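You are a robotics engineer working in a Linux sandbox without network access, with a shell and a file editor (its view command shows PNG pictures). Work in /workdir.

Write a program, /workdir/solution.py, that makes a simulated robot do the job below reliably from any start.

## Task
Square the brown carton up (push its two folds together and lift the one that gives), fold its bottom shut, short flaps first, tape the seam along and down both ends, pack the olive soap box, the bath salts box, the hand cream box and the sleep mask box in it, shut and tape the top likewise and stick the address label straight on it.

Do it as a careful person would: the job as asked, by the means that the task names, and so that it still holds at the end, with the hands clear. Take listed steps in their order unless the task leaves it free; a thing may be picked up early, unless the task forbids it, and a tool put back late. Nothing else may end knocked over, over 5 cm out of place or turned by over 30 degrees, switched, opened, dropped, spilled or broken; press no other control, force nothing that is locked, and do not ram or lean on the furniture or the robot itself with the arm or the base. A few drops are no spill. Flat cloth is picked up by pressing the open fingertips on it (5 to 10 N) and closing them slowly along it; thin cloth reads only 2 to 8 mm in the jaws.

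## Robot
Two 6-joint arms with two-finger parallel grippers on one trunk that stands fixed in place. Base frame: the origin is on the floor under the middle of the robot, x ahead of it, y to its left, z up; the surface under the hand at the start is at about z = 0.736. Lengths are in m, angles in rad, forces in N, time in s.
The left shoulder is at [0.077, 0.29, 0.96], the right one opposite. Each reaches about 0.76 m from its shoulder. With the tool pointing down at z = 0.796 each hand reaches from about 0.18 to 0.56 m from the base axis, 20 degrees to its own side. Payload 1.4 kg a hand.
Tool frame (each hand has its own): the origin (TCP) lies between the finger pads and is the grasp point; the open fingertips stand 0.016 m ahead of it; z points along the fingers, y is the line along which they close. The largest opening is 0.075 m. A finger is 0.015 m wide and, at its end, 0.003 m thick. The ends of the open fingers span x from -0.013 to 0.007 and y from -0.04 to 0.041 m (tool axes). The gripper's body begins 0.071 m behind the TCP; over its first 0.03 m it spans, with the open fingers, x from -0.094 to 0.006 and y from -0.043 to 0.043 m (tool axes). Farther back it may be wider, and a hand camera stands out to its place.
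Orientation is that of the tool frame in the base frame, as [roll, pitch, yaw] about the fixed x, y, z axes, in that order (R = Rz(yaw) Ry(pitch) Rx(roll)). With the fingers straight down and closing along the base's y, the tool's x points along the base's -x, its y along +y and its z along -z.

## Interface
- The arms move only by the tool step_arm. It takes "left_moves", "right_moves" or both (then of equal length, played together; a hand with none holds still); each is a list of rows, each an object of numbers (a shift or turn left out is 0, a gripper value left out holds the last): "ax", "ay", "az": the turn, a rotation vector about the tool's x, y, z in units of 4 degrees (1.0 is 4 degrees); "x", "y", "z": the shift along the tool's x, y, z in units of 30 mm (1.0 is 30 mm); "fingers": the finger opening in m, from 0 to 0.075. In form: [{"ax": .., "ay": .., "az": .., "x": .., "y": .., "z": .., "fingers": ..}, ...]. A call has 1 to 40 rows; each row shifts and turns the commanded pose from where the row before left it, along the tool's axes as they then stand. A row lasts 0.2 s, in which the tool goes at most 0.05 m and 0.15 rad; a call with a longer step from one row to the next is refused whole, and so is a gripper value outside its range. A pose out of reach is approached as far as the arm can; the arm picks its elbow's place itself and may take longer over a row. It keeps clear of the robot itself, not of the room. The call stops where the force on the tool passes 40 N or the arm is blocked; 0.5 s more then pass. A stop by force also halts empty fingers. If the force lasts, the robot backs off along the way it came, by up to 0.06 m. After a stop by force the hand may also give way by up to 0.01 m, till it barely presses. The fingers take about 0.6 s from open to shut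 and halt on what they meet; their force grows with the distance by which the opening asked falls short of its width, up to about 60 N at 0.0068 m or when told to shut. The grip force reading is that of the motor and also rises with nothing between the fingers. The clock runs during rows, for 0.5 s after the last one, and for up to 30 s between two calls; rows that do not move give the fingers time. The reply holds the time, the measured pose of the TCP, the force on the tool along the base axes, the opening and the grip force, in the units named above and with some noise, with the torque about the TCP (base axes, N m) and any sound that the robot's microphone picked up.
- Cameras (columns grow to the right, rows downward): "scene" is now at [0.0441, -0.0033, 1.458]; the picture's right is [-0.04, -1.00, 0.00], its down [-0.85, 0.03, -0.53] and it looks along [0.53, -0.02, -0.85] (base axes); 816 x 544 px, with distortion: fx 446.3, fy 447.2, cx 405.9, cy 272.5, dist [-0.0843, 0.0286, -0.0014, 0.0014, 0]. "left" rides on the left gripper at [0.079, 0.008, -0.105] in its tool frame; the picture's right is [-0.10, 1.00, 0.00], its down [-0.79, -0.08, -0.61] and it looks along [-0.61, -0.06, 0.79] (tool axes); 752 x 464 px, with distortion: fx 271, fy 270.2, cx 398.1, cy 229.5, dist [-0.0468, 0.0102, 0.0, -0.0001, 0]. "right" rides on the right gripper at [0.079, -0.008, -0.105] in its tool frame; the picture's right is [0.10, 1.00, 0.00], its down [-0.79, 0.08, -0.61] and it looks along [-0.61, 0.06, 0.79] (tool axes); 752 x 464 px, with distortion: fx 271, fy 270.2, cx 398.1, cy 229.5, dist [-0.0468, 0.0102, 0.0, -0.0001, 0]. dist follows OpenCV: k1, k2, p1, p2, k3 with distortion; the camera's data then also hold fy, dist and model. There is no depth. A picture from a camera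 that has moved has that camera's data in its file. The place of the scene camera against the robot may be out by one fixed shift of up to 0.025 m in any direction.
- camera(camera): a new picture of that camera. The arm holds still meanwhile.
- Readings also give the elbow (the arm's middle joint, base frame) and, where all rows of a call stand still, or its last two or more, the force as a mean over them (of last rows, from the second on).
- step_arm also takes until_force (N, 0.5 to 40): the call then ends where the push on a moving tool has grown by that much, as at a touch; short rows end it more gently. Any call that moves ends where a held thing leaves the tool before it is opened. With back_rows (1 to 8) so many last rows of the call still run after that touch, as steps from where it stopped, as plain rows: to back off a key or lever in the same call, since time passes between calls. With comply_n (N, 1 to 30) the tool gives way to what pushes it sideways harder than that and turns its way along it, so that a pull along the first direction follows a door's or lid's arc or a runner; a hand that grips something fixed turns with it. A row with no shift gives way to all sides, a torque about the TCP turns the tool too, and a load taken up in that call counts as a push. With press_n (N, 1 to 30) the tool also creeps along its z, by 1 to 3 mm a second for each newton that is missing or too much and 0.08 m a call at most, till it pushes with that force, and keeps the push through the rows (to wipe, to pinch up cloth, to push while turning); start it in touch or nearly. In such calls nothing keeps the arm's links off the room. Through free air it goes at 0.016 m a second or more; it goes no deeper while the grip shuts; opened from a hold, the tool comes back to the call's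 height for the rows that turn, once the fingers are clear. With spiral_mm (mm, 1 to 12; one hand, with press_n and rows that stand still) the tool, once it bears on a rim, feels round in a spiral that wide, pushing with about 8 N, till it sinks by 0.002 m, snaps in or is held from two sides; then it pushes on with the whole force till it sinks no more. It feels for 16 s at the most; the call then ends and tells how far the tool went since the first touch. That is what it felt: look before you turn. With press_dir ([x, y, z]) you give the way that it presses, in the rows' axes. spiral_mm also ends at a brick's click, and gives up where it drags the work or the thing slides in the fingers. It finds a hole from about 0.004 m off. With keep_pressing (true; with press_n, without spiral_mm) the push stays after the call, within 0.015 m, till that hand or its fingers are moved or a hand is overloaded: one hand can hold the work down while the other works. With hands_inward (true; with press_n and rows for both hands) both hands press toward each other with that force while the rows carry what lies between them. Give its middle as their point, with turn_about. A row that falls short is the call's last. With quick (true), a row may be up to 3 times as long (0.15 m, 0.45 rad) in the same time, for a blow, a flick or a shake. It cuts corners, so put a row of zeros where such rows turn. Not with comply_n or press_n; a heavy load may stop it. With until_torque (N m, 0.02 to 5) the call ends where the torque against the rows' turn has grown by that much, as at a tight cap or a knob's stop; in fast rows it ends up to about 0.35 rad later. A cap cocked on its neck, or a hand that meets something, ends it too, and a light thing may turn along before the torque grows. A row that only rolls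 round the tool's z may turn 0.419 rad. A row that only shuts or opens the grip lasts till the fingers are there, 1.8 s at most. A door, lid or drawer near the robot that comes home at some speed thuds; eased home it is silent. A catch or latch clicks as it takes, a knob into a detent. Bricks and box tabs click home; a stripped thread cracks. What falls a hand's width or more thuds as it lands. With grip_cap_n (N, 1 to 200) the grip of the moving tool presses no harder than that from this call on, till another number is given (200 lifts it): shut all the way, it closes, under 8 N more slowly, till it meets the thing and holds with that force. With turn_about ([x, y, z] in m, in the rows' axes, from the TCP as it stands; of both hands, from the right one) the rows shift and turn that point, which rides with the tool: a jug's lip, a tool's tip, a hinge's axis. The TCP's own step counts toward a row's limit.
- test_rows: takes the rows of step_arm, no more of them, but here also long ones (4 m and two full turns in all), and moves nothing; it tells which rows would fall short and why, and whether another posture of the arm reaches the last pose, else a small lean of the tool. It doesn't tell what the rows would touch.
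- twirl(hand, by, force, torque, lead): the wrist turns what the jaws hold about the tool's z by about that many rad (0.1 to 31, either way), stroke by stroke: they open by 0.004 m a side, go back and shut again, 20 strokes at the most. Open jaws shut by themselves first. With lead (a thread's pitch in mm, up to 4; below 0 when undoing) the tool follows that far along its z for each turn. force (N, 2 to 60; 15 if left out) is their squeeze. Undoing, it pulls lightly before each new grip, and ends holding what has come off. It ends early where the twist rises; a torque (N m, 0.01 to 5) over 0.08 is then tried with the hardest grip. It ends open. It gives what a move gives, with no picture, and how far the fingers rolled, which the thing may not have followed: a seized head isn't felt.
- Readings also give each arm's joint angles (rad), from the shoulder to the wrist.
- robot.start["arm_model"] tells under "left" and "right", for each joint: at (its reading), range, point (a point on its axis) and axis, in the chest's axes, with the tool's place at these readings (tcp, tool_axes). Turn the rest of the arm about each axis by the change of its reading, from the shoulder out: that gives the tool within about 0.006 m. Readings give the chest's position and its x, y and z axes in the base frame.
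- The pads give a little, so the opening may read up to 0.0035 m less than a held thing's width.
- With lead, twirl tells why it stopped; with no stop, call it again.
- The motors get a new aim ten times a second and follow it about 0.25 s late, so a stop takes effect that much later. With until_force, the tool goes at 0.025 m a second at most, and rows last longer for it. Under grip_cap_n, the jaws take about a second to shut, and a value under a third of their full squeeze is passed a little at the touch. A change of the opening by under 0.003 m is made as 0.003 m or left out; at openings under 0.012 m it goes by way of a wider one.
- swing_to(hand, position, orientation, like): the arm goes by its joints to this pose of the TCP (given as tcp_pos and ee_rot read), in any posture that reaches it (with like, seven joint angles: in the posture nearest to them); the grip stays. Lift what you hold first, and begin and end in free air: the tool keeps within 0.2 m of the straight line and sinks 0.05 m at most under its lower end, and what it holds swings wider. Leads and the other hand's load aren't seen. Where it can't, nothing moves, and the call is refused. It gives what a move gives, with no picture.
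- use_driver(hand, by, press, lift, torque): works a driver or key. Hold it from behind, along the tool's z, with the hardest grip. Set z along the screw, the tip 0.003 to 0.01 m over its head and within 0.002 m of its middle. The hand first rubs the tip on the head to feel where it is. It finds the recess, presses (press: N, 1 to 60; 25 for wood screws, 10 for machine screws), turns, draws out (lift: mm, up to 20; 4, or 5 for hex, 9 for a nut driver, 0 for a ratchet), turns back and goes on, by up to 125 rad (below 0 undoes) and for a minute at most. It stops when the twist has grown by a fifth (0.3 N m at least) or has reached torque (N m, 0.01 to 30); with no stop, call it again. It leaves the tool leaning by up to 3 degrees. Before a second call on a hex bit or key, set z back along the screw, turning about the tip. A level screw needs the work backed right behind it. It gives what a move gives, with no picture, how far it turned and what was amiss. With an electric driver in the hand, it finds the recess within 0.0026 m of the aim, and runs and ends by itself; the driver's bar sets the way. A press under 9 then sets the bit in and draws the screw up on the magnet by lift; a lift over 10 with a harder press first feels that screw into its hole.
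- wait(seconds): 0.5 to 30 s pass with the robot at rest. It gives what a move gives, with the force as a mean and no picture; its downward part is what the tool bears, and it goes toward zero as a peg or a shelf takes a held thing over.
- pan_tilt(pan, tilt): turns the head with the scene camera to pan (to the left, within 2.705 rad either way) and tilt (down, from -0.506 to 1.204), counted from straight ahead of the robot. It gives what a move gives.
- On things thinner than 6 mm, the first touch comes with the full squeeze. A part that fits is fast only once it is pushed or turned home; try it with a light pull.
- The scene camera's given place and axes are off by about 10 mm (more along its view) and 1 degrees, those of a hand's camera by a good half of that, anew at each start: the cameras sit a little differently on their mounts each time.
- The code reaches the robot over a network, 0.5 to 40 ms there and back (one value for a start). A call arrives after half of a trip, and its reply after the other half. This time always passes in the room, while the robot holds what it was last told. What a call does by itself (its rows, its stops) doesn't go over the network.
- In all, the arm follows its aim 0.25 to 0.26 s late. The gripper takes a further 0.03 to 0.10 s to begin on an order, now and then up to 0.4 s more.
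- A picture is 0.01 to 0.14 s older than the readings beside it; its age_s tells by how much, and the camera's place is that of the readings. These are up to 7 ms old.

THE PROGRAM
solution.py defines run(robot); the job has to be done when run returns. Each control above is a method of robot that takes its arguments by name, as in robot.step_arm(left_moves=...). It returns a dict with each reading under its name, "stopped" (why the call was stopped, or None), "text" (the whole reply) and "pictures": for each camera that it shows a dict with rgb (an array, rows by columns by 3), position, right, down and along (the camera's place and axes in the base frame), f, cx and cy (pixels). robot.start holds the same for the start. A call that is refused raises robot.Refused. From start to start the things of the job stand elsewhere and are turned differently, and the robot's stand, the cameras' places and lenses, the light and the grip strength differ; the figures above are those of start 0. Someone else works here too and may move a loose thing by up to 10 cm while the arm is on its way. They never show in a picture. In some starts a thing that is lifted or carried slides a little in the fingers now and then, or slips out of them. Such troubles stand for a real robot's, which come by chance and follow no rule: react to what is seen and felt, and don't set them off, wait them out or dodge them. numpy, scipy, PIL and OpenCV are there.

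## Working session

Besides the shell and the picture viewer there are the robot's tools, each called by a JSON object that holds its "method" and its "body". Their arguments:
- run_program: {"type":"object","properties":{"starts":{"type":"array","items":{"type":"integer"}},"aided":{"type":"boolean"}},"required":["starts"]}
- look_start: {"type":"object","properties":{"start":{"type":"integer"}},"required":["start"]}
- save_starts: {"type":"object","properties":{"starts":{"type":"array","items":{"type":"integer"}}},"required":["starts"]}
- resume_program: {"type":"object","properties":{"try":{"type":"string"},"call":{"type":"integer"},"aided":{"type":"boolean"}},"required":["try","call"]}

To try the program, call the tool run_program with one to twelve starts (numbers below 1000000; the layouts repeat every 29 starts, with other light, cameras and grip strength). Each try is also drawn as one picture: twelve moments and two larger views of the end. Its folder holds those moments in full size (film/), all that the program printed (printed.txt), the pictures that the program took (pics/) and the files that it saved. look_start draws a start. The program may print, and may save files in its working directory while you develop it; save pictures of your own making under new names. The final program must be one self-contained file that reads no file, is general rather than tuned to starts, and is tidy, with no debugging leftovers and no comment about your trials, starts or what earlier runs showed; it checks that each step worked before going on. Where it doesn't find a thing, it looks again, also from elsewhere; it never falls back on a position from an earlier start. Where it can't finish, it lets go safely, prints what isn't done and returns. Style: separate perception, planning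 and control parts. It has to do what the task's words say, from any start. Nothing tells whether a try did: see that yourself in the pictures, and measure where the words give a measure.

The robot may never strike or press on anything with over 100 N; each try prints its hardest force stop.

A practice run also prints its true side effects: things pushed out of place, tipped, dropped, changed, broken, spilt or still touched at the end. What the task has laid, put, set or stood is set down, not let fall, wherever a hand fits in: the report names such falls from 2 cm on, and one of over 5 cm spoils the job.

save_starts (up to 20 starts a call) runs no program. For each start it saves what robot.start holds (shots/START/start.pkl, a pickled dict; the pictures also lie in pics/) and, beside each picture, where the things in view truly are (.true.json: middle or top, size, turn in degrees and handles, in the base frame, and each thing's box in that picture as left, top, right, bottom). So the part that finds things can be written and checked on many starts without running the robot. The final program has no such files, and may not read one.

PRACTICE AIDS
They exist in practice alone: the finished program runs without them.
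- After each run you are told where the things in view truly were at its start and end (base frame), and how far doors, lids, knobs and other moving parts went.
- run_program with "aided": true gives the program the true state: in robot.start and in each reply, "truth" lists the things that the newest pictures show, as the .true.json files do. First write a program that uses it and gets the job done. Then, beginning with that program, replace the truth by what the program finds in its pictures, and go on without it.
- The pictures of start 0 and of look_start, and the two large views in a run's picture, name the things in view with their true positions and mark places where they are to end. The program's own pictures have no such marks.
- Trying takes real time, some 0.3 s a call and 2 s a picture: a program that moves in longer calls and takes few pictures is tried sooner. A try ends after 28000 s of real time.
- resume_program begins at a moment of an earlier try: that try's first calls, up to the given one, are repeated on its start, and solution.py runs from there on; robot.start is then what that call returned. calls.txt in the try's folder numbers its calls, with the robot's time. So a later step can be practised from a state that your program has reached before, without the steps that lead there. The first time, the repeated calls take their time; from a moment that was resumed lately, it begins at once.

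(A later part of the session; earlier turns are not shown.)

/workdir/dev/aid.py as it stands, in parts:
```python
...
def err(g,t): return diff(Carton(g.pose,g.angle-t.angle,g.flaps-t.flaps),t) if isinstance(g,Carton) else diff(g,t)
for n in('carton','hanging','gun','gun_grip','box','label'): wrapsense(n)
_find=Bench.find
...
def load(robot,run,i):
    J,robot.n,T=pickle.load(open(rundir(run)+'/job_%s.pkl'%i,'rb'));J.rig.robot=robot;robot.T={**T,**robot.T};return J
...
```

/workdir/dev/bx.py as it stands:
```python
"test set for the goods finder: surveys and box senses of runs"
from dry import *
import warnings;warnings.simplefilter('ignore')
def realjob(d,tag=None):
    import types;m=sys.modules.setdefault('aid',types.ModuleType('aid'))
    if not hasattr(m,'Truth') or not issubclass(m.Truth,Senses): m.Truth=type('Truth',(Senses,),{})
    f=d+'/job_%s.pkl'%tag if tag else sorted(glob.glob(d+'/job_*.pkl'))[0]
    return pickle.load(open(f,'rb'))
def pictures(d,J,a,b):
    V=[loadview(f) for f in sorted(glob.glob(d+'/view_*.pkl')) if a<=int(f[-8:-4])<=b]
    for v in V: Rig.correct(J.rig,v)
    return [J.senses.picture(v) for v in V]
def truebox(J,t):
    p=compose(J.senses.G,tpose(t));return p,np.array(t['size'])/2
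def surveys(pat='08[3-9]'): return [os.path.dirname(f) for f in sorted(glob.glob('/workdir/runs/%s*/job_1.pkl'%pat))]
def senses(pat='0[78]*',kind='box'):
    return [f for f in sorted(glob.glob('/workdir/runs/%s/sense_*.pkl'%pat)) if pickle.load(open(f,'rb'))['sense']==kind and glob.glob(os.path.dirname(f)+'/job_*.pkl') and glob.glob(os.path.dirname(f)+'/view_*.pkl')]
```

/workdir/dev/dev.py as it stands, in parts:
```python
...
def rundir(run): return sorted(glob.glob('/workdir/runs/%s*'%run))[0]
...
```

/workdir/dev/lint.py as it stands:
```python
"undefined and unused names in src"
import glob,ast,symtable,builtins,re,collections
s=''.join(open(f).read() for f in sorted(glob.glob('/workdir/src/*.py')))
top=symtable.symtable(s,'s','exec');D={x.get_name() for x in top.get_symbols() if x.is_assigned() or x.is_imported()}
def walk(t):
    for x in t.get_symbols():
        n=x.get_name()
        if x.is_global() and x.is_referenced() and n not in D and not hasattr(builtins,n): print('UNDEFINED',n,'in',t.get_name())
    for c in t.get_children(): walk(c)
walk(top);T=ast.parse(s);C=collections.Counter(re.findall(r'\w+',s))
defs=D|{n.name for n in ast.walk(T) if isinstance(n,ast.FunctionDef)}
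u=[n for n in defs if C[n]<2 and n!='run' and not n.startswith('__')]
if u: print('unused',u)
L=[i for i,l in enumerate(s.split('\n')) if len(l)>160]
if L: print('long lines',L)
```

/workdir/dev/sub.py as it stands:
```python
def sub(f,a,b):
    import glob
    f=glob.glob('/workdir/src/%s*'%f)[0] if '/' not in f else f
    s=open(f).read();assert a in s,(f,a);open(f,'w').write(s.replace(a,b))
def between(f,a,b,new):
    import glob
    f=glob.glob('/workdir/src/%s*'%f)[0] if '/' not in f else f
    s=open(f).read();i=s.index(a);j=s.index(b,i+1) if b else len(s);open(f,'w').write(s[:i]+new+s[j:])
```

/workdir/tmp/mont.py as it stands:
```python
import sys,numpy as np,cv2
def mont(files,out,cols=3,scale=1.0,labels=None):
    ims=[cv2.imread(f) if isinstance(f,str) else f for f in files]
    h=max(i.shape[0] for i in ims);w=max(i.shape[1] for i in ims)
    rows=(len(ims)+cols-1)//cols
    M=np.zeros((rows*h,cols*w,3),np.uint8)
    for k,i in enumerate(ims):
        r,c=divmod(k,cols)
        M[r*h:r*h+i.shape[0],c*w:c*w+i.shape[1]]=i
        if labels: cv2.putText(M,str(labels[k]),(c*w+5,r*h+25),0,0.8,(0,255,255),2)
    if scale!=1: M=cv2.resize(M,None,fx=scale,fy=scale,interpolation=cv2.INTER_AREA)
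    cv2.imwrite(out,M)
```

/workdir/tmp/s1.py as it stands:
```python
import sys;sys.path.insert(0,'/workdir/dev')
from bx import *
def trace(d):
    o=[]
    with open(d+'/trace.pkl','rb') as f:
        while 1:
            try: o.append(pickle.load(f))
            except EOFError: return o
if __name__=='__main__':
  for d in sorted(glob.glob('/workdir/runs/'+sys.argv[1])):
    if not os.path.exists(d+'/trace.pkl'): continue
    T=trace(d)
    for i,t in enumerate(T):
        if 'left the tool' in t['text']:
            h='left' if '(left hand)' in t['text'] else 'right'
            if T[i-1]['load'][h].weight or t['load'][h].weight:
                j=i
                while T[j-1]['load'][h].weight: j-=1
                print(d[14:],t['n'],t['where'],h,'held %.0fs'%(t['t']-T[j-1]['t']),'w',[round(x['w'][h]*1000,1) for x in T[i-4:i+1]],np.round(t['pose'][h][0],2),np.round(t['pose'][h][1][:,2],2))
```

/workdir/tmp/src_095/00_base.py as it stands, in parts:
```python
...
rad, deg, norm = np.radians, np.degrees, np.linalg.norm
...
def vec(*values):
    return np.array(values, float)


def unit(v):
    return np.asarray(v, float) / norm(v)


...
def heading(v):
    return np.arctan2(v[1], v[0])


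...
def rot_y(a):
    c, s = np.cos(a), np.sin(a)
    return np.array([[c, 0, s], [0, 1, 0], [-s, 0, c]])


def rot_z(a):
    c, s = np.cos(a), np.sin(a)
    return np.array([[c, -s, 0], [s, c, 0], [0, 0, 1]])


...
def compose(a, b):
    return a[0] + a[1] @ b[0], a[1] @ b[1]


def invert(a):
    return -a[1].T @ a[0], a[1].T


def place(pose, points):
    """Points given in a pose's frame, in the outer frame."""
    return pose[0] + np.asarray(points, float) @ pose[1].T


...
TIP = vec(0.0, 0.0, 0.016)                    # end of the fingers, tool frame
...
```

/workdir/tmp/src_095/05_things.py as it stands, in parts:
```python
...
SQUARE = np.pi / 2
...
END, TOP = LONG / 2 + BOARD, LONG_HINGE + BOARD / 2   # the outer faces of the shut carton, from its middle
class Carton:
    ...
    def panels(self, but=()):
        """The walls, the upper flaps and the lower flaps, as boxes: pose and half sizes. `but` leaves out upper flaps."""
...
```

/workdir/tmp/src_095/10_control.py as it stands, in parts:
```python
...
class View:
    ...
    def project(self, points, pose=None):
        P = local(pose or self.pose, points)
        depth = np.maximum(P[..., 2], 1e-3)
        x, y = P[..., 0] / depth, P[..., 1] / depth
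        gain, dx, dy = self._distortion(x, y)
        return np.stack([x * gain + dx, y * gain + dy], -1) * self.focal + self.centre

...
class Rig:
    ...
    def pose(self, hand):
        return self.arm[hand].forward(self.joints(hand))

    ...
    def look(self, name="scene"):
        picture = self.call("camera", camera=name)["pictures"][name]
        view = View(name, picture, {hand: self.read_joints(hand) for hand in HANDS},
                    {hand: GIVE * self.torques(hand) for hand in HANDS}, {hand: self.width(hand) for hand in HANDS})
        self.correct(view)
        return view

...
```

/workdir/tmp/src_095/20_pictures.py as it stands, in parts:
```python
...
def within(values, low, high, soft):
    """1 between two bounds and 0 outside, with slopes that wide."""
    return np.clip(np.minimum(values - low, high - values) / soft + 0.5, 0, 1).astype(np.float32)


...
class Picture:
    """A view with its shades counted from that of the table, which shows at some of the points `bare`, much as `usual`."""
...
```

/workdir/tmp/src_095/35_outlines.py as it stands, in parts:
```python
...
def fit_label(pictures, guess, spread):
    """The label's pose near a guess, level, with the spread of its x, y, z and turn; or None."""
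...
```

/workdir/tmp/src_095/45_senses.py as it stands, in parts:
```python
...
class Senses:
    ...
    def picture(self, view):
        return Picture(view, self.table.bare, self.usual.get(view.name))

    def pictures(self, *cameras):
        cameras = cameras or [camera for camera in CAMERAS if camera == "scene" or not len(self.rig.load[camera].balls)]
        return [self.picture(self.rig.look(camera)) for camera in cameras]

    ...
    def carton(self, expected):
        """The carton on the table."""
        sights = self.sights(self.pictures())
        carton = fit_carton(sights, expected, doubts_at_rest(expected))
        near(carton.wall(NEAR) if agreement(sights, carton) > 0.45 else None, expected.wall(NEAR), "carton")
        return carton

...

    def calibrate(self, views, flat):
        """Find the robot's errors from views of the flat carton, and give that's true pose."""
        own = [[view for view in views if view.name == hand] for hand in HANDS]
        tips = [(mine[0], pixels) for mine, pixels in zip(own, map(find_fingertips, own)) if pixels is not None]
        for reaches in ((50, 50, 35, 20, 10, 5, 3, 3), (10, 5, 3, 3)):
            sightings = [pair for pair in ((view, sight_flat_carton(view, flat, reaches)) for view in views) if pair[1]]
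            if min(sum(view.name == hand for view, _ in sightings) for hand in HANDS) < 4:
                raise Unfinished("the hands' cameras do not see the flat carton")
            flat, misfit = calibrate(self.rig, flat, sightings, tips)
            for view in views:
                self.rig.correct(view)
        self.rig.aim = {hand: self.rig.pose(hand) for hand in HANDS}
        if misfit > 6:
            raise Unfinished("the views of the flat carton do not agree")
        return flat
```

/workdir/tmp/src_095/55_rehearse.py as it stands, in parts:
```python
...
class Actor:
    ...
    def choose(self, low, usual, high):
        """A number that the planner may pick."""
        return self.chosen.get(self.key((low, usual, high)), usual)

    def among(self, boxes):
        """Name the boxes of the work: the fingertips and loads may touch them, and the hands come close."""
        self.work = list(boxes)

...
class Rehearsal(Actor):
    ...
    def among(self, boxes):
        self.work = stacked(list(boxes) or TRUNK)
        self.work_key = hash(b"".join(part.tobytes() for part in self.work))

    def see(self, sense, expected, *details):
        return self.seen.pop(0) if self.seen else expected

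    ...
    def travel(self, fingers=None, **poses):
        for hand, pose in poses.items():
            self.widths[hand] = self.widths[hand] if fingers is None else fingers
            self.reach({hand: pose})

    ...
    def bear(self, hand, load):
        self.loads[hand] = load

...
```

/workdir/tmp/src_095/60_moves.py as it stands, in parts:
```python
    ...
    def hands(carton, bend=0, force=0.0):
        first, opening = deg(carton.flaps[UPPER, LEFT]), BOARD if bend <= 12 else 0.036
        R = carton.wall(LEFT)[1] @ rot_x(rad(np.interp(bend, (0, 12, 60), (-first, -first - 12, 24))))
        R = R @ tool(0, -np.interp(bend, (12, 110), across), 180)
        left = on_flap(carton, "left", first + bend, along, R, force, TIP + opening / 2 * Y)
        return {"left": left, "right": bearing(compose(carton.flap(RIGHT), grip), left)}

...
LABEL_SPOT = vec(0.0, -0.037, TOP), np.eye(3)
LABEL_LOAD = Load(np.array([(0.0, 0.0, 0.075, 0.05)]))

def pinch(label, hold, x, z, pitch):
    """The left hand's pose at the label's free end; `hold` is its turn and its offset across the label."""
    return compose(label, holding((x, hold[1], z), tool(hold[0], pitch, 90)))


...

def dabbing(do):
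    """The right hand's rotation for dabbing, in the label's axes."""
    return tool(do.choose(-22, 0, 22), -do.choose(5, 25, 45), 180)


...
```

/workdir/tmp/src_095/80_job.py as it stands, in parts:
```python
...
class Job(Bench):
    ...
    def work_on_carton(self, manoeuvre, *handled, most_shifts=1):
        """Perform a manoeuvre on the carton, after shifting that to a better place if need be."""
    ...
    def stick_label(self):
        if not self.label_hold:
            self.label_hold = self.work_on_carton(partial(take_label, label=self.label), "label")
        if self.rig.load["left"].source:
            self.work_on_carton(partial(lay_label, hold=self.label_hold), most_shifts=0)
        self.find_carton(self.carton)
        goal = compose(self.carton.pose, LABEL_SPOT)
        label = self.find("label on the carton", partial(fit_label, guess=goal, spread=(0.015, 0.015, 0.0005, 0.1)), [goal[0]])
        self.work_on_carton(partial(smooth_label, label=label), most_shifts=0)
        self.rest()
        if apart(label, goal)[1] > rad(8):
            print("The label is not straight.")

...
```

View /workdir/tmp/m0.png

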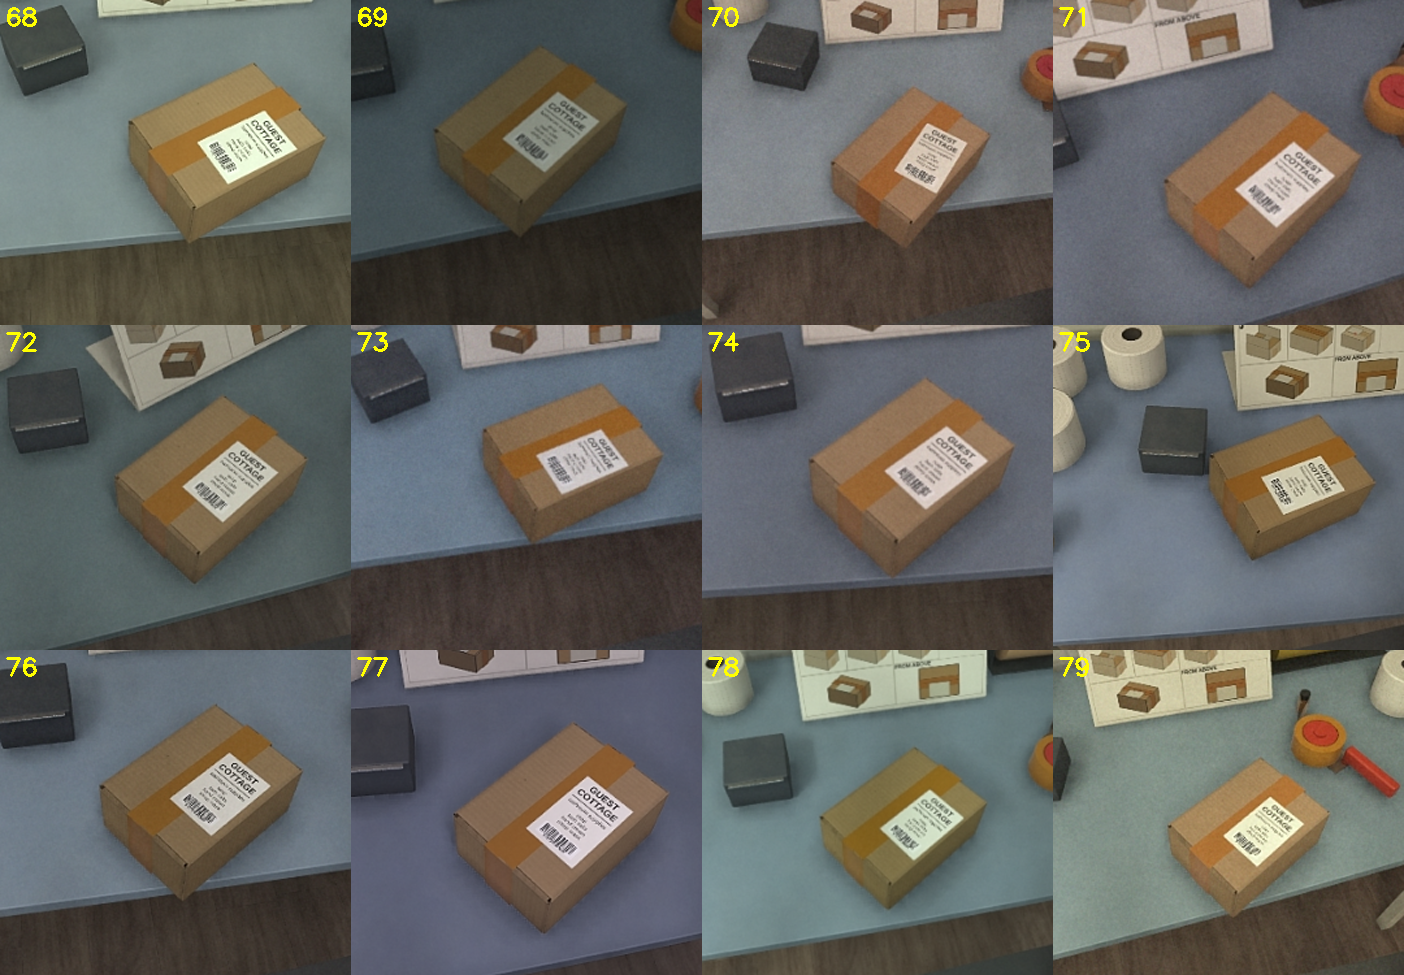

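```bash
cd /workdir && cat tmp/l1.py; sed -n '/^def label_sights\|^def fit_label\|^def find_label/,$p' src/35_outlines.py | head -60; grep -n "LABEL" src/05_things.py; cat > tmp/l2.py <<'E'
import sys;sys.path.insert(0,'/workdir/tmp')
from s1 import *
def held(d):
    "the sense with the label in the fingers"
    T=[t for t in trace(d) if t['where'].startswith('lay_label')]
    if not T: return
    for f in sorted(glob.glob(d+'/sense_*.pkl')):
        if int(f[-8:-4])>T[0]['n']: return pickle.load(open(f,'rb'))
if __name__=='__main__':
  ims=[]
  for d in sorted(sum((glob.glob('/workdir/runs/'+g) for g in sys.argv[1:]),[])):
    S=held(d)
    if not S: continue
    J=realjob(d)[0]
    for P in pictures(d,J,*S['views']):
        v=P.view;m=v.project(place(v.hands['left'],(0,0,.06)));z=2 if v.name=='scene' else 1;o=m-130/z
        ims.append(cv2.warpAffine(bgr(v),np.array([[z,0,-o[0]*z],[0,z,-o[1]*z]]),(260,260),flags=cv2.INTER_CUBIC))
  mont(ims,'/workdir/tmp/m0.png',6,1)
E
rm -f tmp/m0.png; python3 tmp/l2.py '093_start5*' '093_start6[02]'
```

```text
import sys;sys.path.insert(0,'/workdir/dev');sys.path.insert(0,'/workdir/tmp')
from bx import *
from o1 import trace
for d in sorted(glob.glob('/workdir/runs/'+sys.argv[1])):
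    if not os.path.exists(d+'/job_10.pkl'): continue
    J=realjob(d,10)[0];G=J.senses.G
    print(d[-11:],'hold',np.round(J.label_hold,3))
    for t in trace(d):
        if 'take_label' in t['where'] or 'lay_label' in t['where']:
            T=t['T'];l=T['address label'];c=true_carton(T);c=c.at(compose(G,c.pose));P=t['pose']['left'];A=t['aim']['left']
            cy=deg(heading(c.pose[1][:,0]));L=compose(G,tpose(l))
            ly=deg(wrap(heading(L[1][:,1]),np.pi));hy=deg(wrap(heading(P[1][:,0])+np.pi/2,np.pi));ay=deg(wrap(heading(A[1][:,0])+np.pi/2,np.pi))
            if t['w']['left']<.02 or t['where'][-3:] in('655',): print('  ',t['n'],t['where'][-3:],'carton %.1f label %.1f hand %.1f aim %.1f roll %.1f'%(cy,ly,hy,ay,deg(P[1][2,0])),np.round(local(c.footing(c.pose[0][2]+TOP),L[0])*1000) if 'lay' in t['where'] else '')
    print(l)
def fit_label(pictures, guess, spread):
    """The label's pose near a guess, level, with the spread of its x, y, z and turn; or None."""
    def pose(x):
        return guess[0] + x[:3], guess[1] @ rot_z(x[3])

    sights = [(picture, 2 * cv2.morphologyEx(picture.white(), cv2.MORPH_CLOSE, np.ones((11, 11))) - 1, [0])
              for picture in facing(pictures, guess[0], 4)]
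    x, quality = fit_outline(lambda x: [corners((pose(x), LABEL_HALF))], sights, [np.zeros(4)], spread, 0.002)
    return pose(x) if quality > 0.4 else None


def find_label(pictures, table):
    """The label's pose on its feeder, or None."""
    grid = plan_grid(0.005, table.height + 2 * FEEDER[1][2])
    white, dark = (plan_view(pictures, mask, grid) * (table.inset(grid) > 0) for mask in (Picture.white, Picture.dark))
    return fit_label(pictures, find_rectangle(grid, white - dark / 2, dark - white, LABEL_HALF)[0], (0.01, 0.01, 0.0005, 0.15))


def find_flat_carton(picture, table):
    """The flat carton's rough pose, or None: on the table under its middle, x from the fold beside the upper short wall."""
    grid = plan_grid(0.005, table.height + 0.01)
    pixels = picture.view.project(grid)
    board = sample(picture.board() * within(picture.light, -0.6, 0.4, 0.2), pixels) * (table.inset(grid) > -0.02) * (norm(grid[..., :2], axis=-1) < 0.88)
    board = np.where(sample(picture.open, pixels) > 0.5, board, 0.3)
    (middle, R), score = find_rectangle(grid, board, -board, FLAT_HALF)

    def slit_light(pose):
        lines = [[(x, y, 0.012) for y in np.arange(0.06, 0.115, 0.004)] for x in (SHORT - LONG) / 2 + np.arange(-0.016, 0.017, 0.001)]
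        return sum(sample(picture.light, picture.view.project(place(pose, lines * vec(1, s, 1)))).mean(1).min() for s in (-1, 1))

    return min(((middle - 0.01 * UP, rot_z(half) @ R) for half in (0, np.pi)), key=slit_light) if score > 0.45 else None
110:LABEL_HALF = vec(0.057, 0.038, 0.0)           # x along the label, from its free end to its feeder
```

View /workdir/tmp/m0.png

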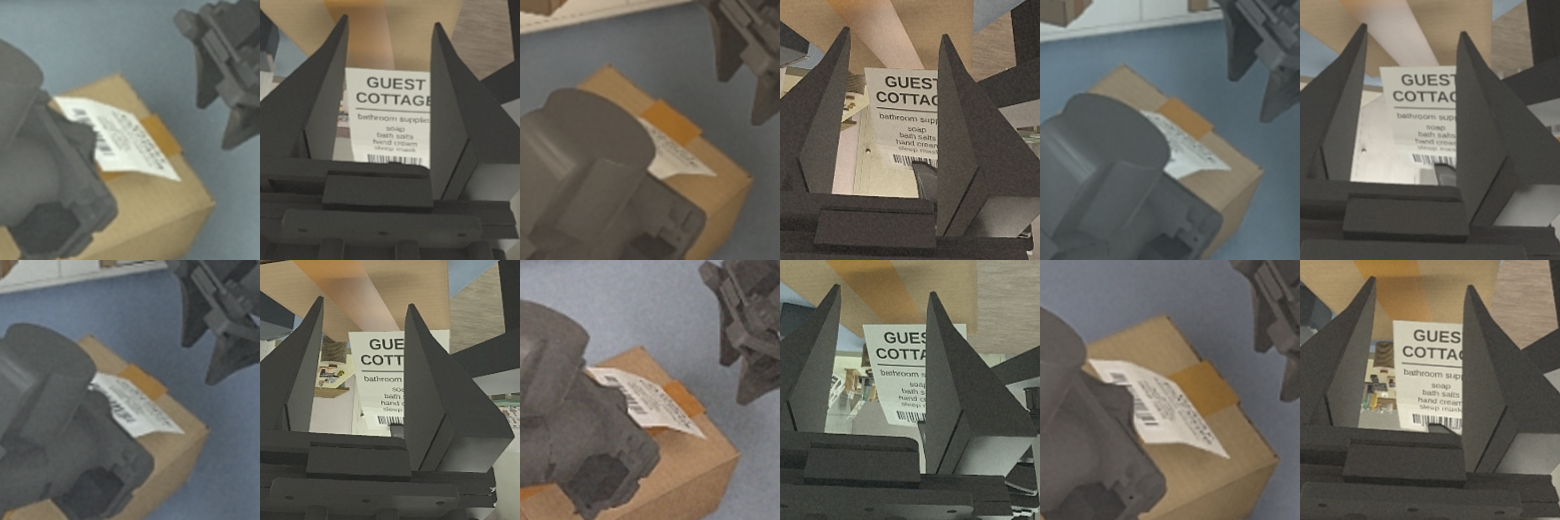

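```bash
cd /workdir && cat > dev/p.py <<'E'
from dev import *
"p.py RUN a-b,c [camera] [cols] [zoom]: pictures of an unaided try"
a=sys.argv[1:]+[None]*3;d=rundir(a[0]);ims=[];N=[]
for f in sorted(glob.glob(d+'/pics/*.png'),key=lambda f:int(os.path.basename(f).split('_')[0])):
    n,c=os.path.basename(f)[:-4].split('_');n=int(n)
    if any(int(k.split('-')[0])<=n<=int(k.split('-')[-1]) for k in a[1].split(',')) and (a[2] in(None,'all') or c in a[2]):
        im=cv2.imread(f);im=im[60:440,200:700] if c=='scene' else cv2.resize(im[::-1,::-1][:,70:680],(500,380),interpolation=cv2.INTER_AREA)
        z=float(a[4] or .7);ims.append(cv2.resize(im,None,fx=z,fy=z,interpolation=cv2.INTER_AREA));N.append(n)
mont(ims,'/workdir/tmp/m0.png',min(len(ims),int(a[3] or 4)),1,N)
E
ls runs/095_start70/pics/*.png | sed 's/.*pics.//;s/.png//' | sort -n | tail -45 | cut -c1-5 | tr '\n' ' '; python3 tmp/l1.py '093*' | grep -v "^{" | awk '/hold/{printf "\n%s ",$0; n=0; next} {n++; printf "%.0f ", $6-$8; last=$6-$4} END{print ""}' | cut -c1-150
```

```text
844_s 845_l 846_r 847_s 848_l 849_r 850_s 851_l 852_r 854_l 856_l 858_s 863_s 864_r 873_s 874_l 875_r 878_s 879_l 882_s 883_l 919_s 920_l 921_r 922_s 923_l 924_r 927_s 928_l 939_s 940_r 948_s 949_l 950_r 951_s 952_l 953_r 958_s 959_l 960_r 967_s 968_r 978_s 979_l 980_r 
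093_start54 hold [1.168 0.002] -1 -1 -1 -1 -1 -1 -1 -1 -1 -1 -2 -1 -1 -1 
093_start56 hold [5.64  0.003] -6 -5 -5 -5 -5 -5 -5 -5 -5 -5 -5 -5 -5 -5 
093_start58 hold [3.046 0.004] -4 -3 -3 -3 -3 -3 -3 -2 -3 -3 -3 -3 -3 -3 
093_start59 hold [-3.29   0.006] 0 0 1 1 1 1 0 0 -0 -0 -0 -0 -0 
093_start60 hold [5.002 0.004] -4 -5 -5 -5 -5 -4 -4 -4 -4 -4 -4 -4 
093_start62 hold [3.787 0.003] -6 -5 -5 -5 -5 -5 -4 -5 -4 -4 -4 -4 -4 
093_start64 hold [-7.46   0.015] 6 5 5 5 5 5 4 4 5 4 4 4 4 
093_start65 hold [3.694 0.01 ] -4 -4 -4 -4 -4 -4 -4 -4 -3 -4 -4 -4 -4 -4 
093_start66 hold [3.377 0.002] -3 -3 -3 -4 -4 -4 -4 -4 -3 -3 -3 -4 -4 
093_start67 hold [-5.182  0.01 ] 4 3 4 4 4 4 3 3 3 3 3 3 
```

```bash
cd /workdir && rm -f tmp/m0.png; python3 dev/p.py 095_start70 927-950 all 4 0.8
```

```text
(no output)
```

View /workdir/tmp/m0.png

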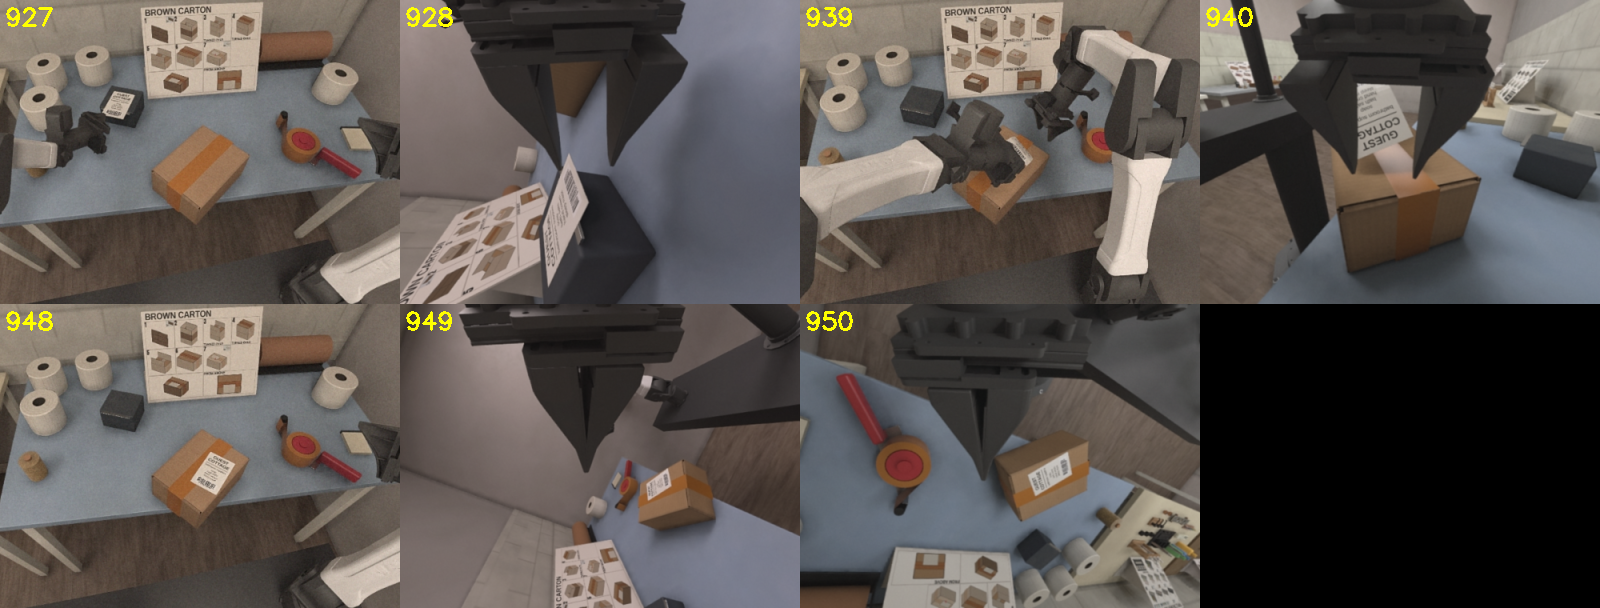

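```bash
cd /workdir && sed -n '/^class Picture/,/^def plan_grid/p' src/20_pictures.py | head -70; grep -n "^def tool" -A4 src/00_base.py;  grep -n "^def holding" -A4 src/0*.py; sed -n '/^def search/,/^$/p' src/*.py | head -20; grep -n "class Echo" -A8 dev/dry.py | cut -c1-200; sed -n '/    def see/,/^$/p' src/55_rehearse.py
```

```text
class Picture:
    """A view with its shades counted from that of the table, which shows at some of the points `bare`, much as `usual`."""

    def __init__(self, view, bare, usual=None):
        self.view, self.open, plain = view, unhidden(view), shades(view)
        pixels = view.project(bare)
        values = sample(plain, pixels)[sample(self.open, pixels) > 0.99]
        values = values if usual is None else values[(np.abs(values - usual) < (0.3, 0.07, 0.04)).all(1)]
        self.base = coolest_common(values) if len(values) > 40 else np.zeros(3) if usual is None else usual
        self.light, self.warm, self.green = np.moveaxis(plain - np.float32(self.base), -1, 0).copy()

    def table(self):
        return within(self.warm + 0.08 * self.light, -0.075, 0.07, 0.04) * within(self.green, -0.055, 0.055, 0.04) * within(self.light, -0.7, 0.33, 0.1)

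    def board(self):
        return within(self.warm, 0.42, 2.0, 0.2) * within(self.green, -0.15, 0.25, 0.1)

    def white(self):
        return within(self.warm, 0.1, 0.4, 0.05) * within(self.green, -0.09, 0.09, 0.04) * within(self.light, 0.1, 3.0, 0.2)

    def dark(self):
        return within(self.warm, 0.05, 0.25, 0.04) * within(self.green, -0.09, 0.09, 0.04) * within(self.light, -3.0, -0.3, 0.15)

    def red(self):
        return within(self.warm, 0.5, 4.0, 0.2) * within(self.green, -2.0, -0.15, 0.1)

    def orange(self):
        return within(self.warm, 0.88, 4.0, 0.15) * within(self.green, -0.15, 2.0, 0.1)

    def print_of(self, name):
        """1 where the main colour of one of the goods shows."""
        warm, green = self.warm, self.green
        margins = ((green - 0.12, green - 0.33 * warm - 0.02),
                   (-0.11 - green, 0.3 - warm, -green + 0.5 * warm - 0.05),
                   (green + 0.25 * warm + 0.2 * np.clip(self.light, 0, 0.3) - 0.335, green - 0.41 * warm + 0.27, 0.33 * warm - green),
                   (-0.1 - warm, green - 0.5 * warm + 0.03))[GOODS.index(name)]
        return within(np.min(margins, 0), 0.0, 9.0, 0.03)


class Table:
    """The table top's height and outline, and the room that is taken by whatever stands on it."""

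    CELL, LEVELS = 0.01, 30

    def __init__(self, picture, height):
        self.height, self.cells = height, plan_grid(self.CELL, height)
        seen = sample(picture.table() * picture.open, picture.view.project(self.cells)) > 0.5
        labels, _ = ndimage.label(ndimage.binary_opening(seen, np.ones((3, 3))))
        sizes = np.bincount(labels.ravel(), minlength=2)
        sizes[0] = 0
        top = (sizes > max(150, sizes.max() / 8))[labels]
        if not top.any():
            raise Unfinished("the table is not in sight")
        self.bare = self.cells[top]
        self.outline = ConvexHull(self.bare[:, :2]).equations
        self.carve([picture])

    def inset(self, points):
        """How far inside the table's outline points are."""
        return -(np.asarray(points)[..., :2] @ self.outline[:, :2].T + self.outline[:, 2]).max(-1)

    def carve(self, pictures, known=()):
        """Find the room taken by things other than the known boxes.

        Wherever a camera sees through to the table or to a low known thing nothing is, and nothing floats above that."""
        behind = np.maximum.accumulate(self.inset(self.cells) > 0.03, 0)
        for pose, half in known:
            behind &= (np.abs(local(pose, self.cells)) - half)[..., :2].max(-1) > 0.015
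        points = self.cells[behind][:, None] + np.outer(np.arange(self.LEVELS) + 0.8, self.CELL * UP)
        empty = np.zeros(points.shape[:2], bool)
304:def tool(yaw=0.0, pitch=0.0, roll=0.0):
305-    """Tool rotation from degrees: pitch 0 points down and 90 level, toward the heading yaw."""
306-    return rot_z(rad(yaw)) @ rot_y(-rad(pitch)) @ DOWN @ rot_z(rad(roll))
307-
308-
src/00_base.py:309:def holding(point, R, at=TIP):
src/00_base.py-310-    """The tool pose with rotation R that brings its own point `at` to a point."""
src/00_base.py-311-    return np.asarray(point, float) - R @ at, R
src/00_base.py-312-
src/00_base.py-313-
def search(ease, start, spread, enough=0.012, rounds=40, tries=3):
    """Numbers near `start` for which ease(numbers) is as large as can be, up to `enough`; and that ease.

12:class Echo:
13-    def __getattr__(s,n): return lambda e=None,*a:e
14-def take(s,hand,thickness,load=Load(),most=200): s.rig.w[hand]=max(thickness,.0004);s.bear(hand,load)
15-Performance.take=take
16-def find(J,name,finder,*places):
17-    J.rest();return {'carton':J.carton,'tape gun':J.gun,'label':J.label}.get(name) or J.goods.get(name) or finder.keywords['guess']
18-Bench.find=find;sol.tape_shares=lambda *a:[1]
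19-LOG=[]
20-_perf=Job.perform;DONE=[];T0=[0]
    def see(self, sense, expected, *details):
        return self.seen.pop(0) if self.seen else expected
```

```bash
cd /workdir && grep -n "1\.45\|HEAD\|^TRUNK\|^WATCH" src/*.py | cut -c1-220; sed -n '/^def gun_sights/,/^def find_gun(/p;/^def find_gun_grip/,/^def fit_label/p' src/35_outlines.py; grep -h "gun_grip.*FAILED" runs/09[3]*/trace.txt runs/089*/trace.txt -H | cut -c1-120
```

```text
src/50_plan.py:7:TRUNK = [((vec(*middle), np.eye(3)), vec(*half)) for middle, half in (
src/50_plan.py:8:    ((-0.1, 0.0, 0.6), (0.249, 0.512, 0.287)), ((-0.03, 0.0, 1.2), (0.072, 0.052, 0.3)), ((0.0, 0.0, 1.45), (0.112, 0.102, 0.102)))]
src/55_rehearse.py:9:WATCH = {"left": (vec(0.42, 0.21, 1.22), tool(-52, 66, 72)), "right": (vec(0.34, -0.51, 1.05), tool(30, 64, 204))}
def gun_sights(pictures, pose):
    """The evidence for the tape gun near a pose: for its handle with its roll, and for its handle with its hub."""
    sights = []
    for picture in facing(pictures, pose[0], 4):
        red, orange, table = picture.red(), picture.orange(), picture.table()
        hub = local(pose, picture.view.pose[0])[2] > 0.04
        sights += [(picture, 1.4 * np.maximum(red, orange) - 0.6 * table - 0.4, [0, 1]), (picture, 1.7 * red - 0.3 * table - 0.7, [0, 2][:1 + hub])]
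    return sights


def find_gun(pictures, table):
def find_gun_grip(pictures, hand, grip):
    """The hand's pose on the gun that it holds, which may have slid and tipped between the fingers; or None."""
    def pose(x):
        return compose(hand, compose((vec(x[0], 0.0, x[1]), rot_y(x[2])), invert(grip)))

    x, quality = fit_outline(lambda x: [place(pose(x), part) for part in GUN_PARTS], gun_sights(pictures, pose(np.zeros(3))),
                             [np.zeros(3)], (0.005, 0.003, 0.08), 0.3)
    return compose(invert(pose(x)), hand) if quality > 0.45 else None


def find_rectangle(grid, inside, around, half):
    """The pose in a level grid of the rectangle that best holds one mask and is ringed by another, and how well, up to 2."""
    pitch = grid[1, 0, 0] - grid[0, 0, 0]
    steps = np.arange(-int(norm(half) / pitch) - 6, int(norm(half) / pitch) + 7) * pitch
    offsets = np.stack(np.meshgrid(steps, steps, [0.0], indexing="ij"), -1)[:, :, 0]
    fits = []
    for yaw in rad(np.arange(-90, 90, 3)):
        beyond = (np.abs(offsets @ rot_z(yaw)) - half)[..., :2].max(-1)
        scores = sum(cv2.filter2D(np.float32(mask), -1, np.float32(kernel / kernel.sum()))
                     for mask, kernel in ((inside, beyond < 0), (around, (beyond > 0) & (beyond < 0.022))))
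        fits.append(((peak(grid, scores), rot_z(yaw)), scores.max()))
    return max(fits, key=lambda one: one[1])


def fit_label(pictures, guess, spread):
runs/093_start54/trace.txt:#255 gun_grip d[-5 1 4] r[0 12 0] FAILED
runs/089_start44/trace.txt:#219 gun_grip d[-12 0 -5] r[0 25 0] FAILED
```

```bash
cd /workdir && cat > tmp/e.py <<'E'
import sys;sys.path.insert(0,'/workdir/dev')
from sub import *
sub('60','''def dabbing(do):''','''def show_label(do, carton, hold, eye):
    """Let the label hang flat in front of the carton, as seen from the eye; gives the hold that is seen."""
    top = place(carton.pose, (do.choose(-0.05, 0.0, 0.05), 0.0, TOP))
    label = top + do.choose(0.15, 0.2, 0.3) * (eye - top), rot_z(heading(top - eye)) @ rot_y(SQUARE)
    grip = pinch(label, hold, -0.039, 0.0, 90)
    do.among(carton.panels())
    do.bear("left", LABEL_LOAD)
    do.travel(left=grip)
    tip, R = compose(invert(do.see("hanging_label", label)), (place(grip, TIP), grip[1]))
    return deg(heading(R[:, 2])), tip[1]


def dabbing(do):''')
sub('45','''    def calibrate(self''','''    def hanging_label(self, expected):
        return fit_label(self.pictures("scene"), expected, (0.004, 0.004, 0.004, 0.1), Picture.pale) or expected

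    def calibrate(self''')
sub('35','def fit_label(pictures, guess, spread):','def fit_label(pictures, guess, spread, paper=Picture.white):')
sub('35','''"""The label's pose near a guess, level, with''','''"""The label's pose near a guess, with''')
sub('35','cv2.morphologyEx(picture.white(),','cv2.morphologyEx(paper(picture),')
sub('20','''    def white(self):
        return within(self.warm, 0.1, 0.4, 0.05) * within(self.green, -0.09, 0.09, 0.04) * within(self.light, 0.1, 3.0, 0.2)
''','''    def pale(self):
        return within(self.warm, 0.1, 0.4, 0.05) * within(self.green, -0.09, 0.09, 0.04)

    def white(self):
        return self.pale() * within(self.light, 0.1, 3.0, 0.2)
''')
sub('80','''            self.work_on_carton(partial(lay_label, hold=self.label_hold), most_shifts=0)
''','''            hold = self.work_on_carton(partial(show_label, hold=self.label_hold, eye=self.rig.look().pose[0]), most_shifts=0)
            self.work_on_carton(partial(lay_label, hold=hold), most_shifts=0)
''')
sub('/workdir/dev/aid.py',"'gun_grip','box','label'): wrapsense","'gun_grip','box','label','hanging_label'): wrapsense")
E
python3 tmp/e.py; python3 dev/lint.py; ls tmp/dry*_9.pkl | wc -l; time python3 dev/dry.py "[3,14,12,0,5,20]" 9 9 -v | grep -i "show\|lay_l\|ok\|Err\|Unf" | cut -c1-160
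```

```text
29multiprocessing.pool.RemoteTraceback: 
"""
Traceback (most recent call last):
  File "/workdir/src/10_control.py", line 58, in call
    reply = getattr(self.robot, name)(**arguments)
            ~~~~~~~^^^^^^^^^^^^^^^^^^
AttributeError: 'NoneType' object has no attribute 'camera'

During handling of the above exception, another exception occurred:

Traceback (most recent call last):
  File "/workdir/dev/dry.py", line 43, in one
    f();pickle.dump({k:v for k,v in J.__dict__.items() if k!='senses'},open('/workdir/tmp/dry%d_%d.pkl'%(s,i+1),'wb'))
    ~^^
  File "/workdir/src/80_job.py", line 323, in stick_label
    hold = self.work_on_carton(partial(show_label, hold=self.label_hold, eye=self.rig.look().pose[0]), most_shifts=0)
                                                                             ~~~~~~~~~~~~~^^
  File "/workdir/dev/dev.py", line 24, in look
    v=_look(s,name);v.truth=dict(s.robot.now);v.n=s.robot.n;v.aim=dict(s.aim)
  File "/workdir/src/10_control.py", line 103, in look
    picture = self.call("camera", camera=name)["pictures"][name]
              ~~~~~~~~~^^^^^^^^^^^^^^^^^^^^^^^
  File "/workdir/src/10_control.py", line 59, in call
    except self.robot.Refused as refusal:
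           ^^^^^^^^^^^^^^^^^^
AttributeError: 'NoneType' object has no attribute 'Refused'
"""

The above exception was the direct cause of the following exception:

Traceback (most recent call last):
  File "/workdir/dev/dry.py", line 46, in <module>
    if __name__=='__main__': pmap(one,eval(sys.argv[1]))
                             ~~~~^^^^^^^^^^^^^^^^^^^^^^^
  File "/workdir/dev/data.py", line 14, in pmap
    with mp.Pool(2) as p: return p.map(f,xs,1)
                                 ~~~~~^^^^^^^^
AttributeError: 'NoneType' object has no attribute 'Refused'

real	0m8.471s
user	0m12.969s
sys	0m0.209s
```

```bash
cd /workdir && cat > tmp/e.py <<'E'
import sys;sys.path.insert(0,'/workdir/dev')
from sub import *
sub('60','def show_label(do, carton, hold, eye):','def show_label(do, carton, hold):')
sub('60','in front of the carton, as seen from the eye; gives','between the scene camera and the carton; gives')
sub('60','(eye - top), rot_z(heading(top - eye))','(EYE - top), rot_z(heading(top - EYE))')
sub('60','LABEL_LOAD = ','EYE = vec(0.045, 0.0, 1.46)\nLABEL_LOAD = ')
sub('80',', eye=self.rig.look().pose[0]','')
E
python3 tmp/e.py; python3 dev/lint.py; time python3 dev/dry.py "[3,14,12,0,5,20]" 9 9 -v 2>&1 | tail -32 | cut -c1-130
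```

```text
14 FAIL 9 sticking the label on: the arms have no room for it sim 748 cpu 1 
    take_label 6 take_label:676 fit [1s]
    show_label -58 show_label:697 l.reach [0s]
12 FAIL 9 sticking the label on: the arms have no room for it sim 850 cpu 2 
    take_label 1 lay_label:724 r.J4, 3 lay_label:725 arms [1s]
    show_label -53 show_label:697 l.reach [0s]
0 FAIL 9 sticking the label on: the arms have no room for it sim 767 cpu 1 
    take_label 8 take_label:676 fit [1s]
    show_label -56 show_label:697 l.reach [0s]
5 FAIL 9 sticking the label on: the arms have no room for it sim 816 cpu 1 
    take_label 3 lay_label:724 r.J4, 4 lay_label:730 arms [1s]
    show_label -42 show_label:697 l.reach [0s]
20 FAIL 9 sticking the label on: the arms have no room for it sim 810 cpu 1 
    take_label 4 take_label:676 fit [1s]
    show_label -69 show_label:697 l.reach [0s]
3 FAIL 9 sticking the label on: the arms have no room for it sim 884 cpu 9 shift_shut*1
    shift_shut(0.36 -0.20 -82) 6 take_label:676 fit [8s]
    take_label 6 take_label:676 fit [0s]
    show_label -51 show_label:697 l.reach [0s]
real	0m9.323s
user	0m14.072s
sys	0m0.132s
```

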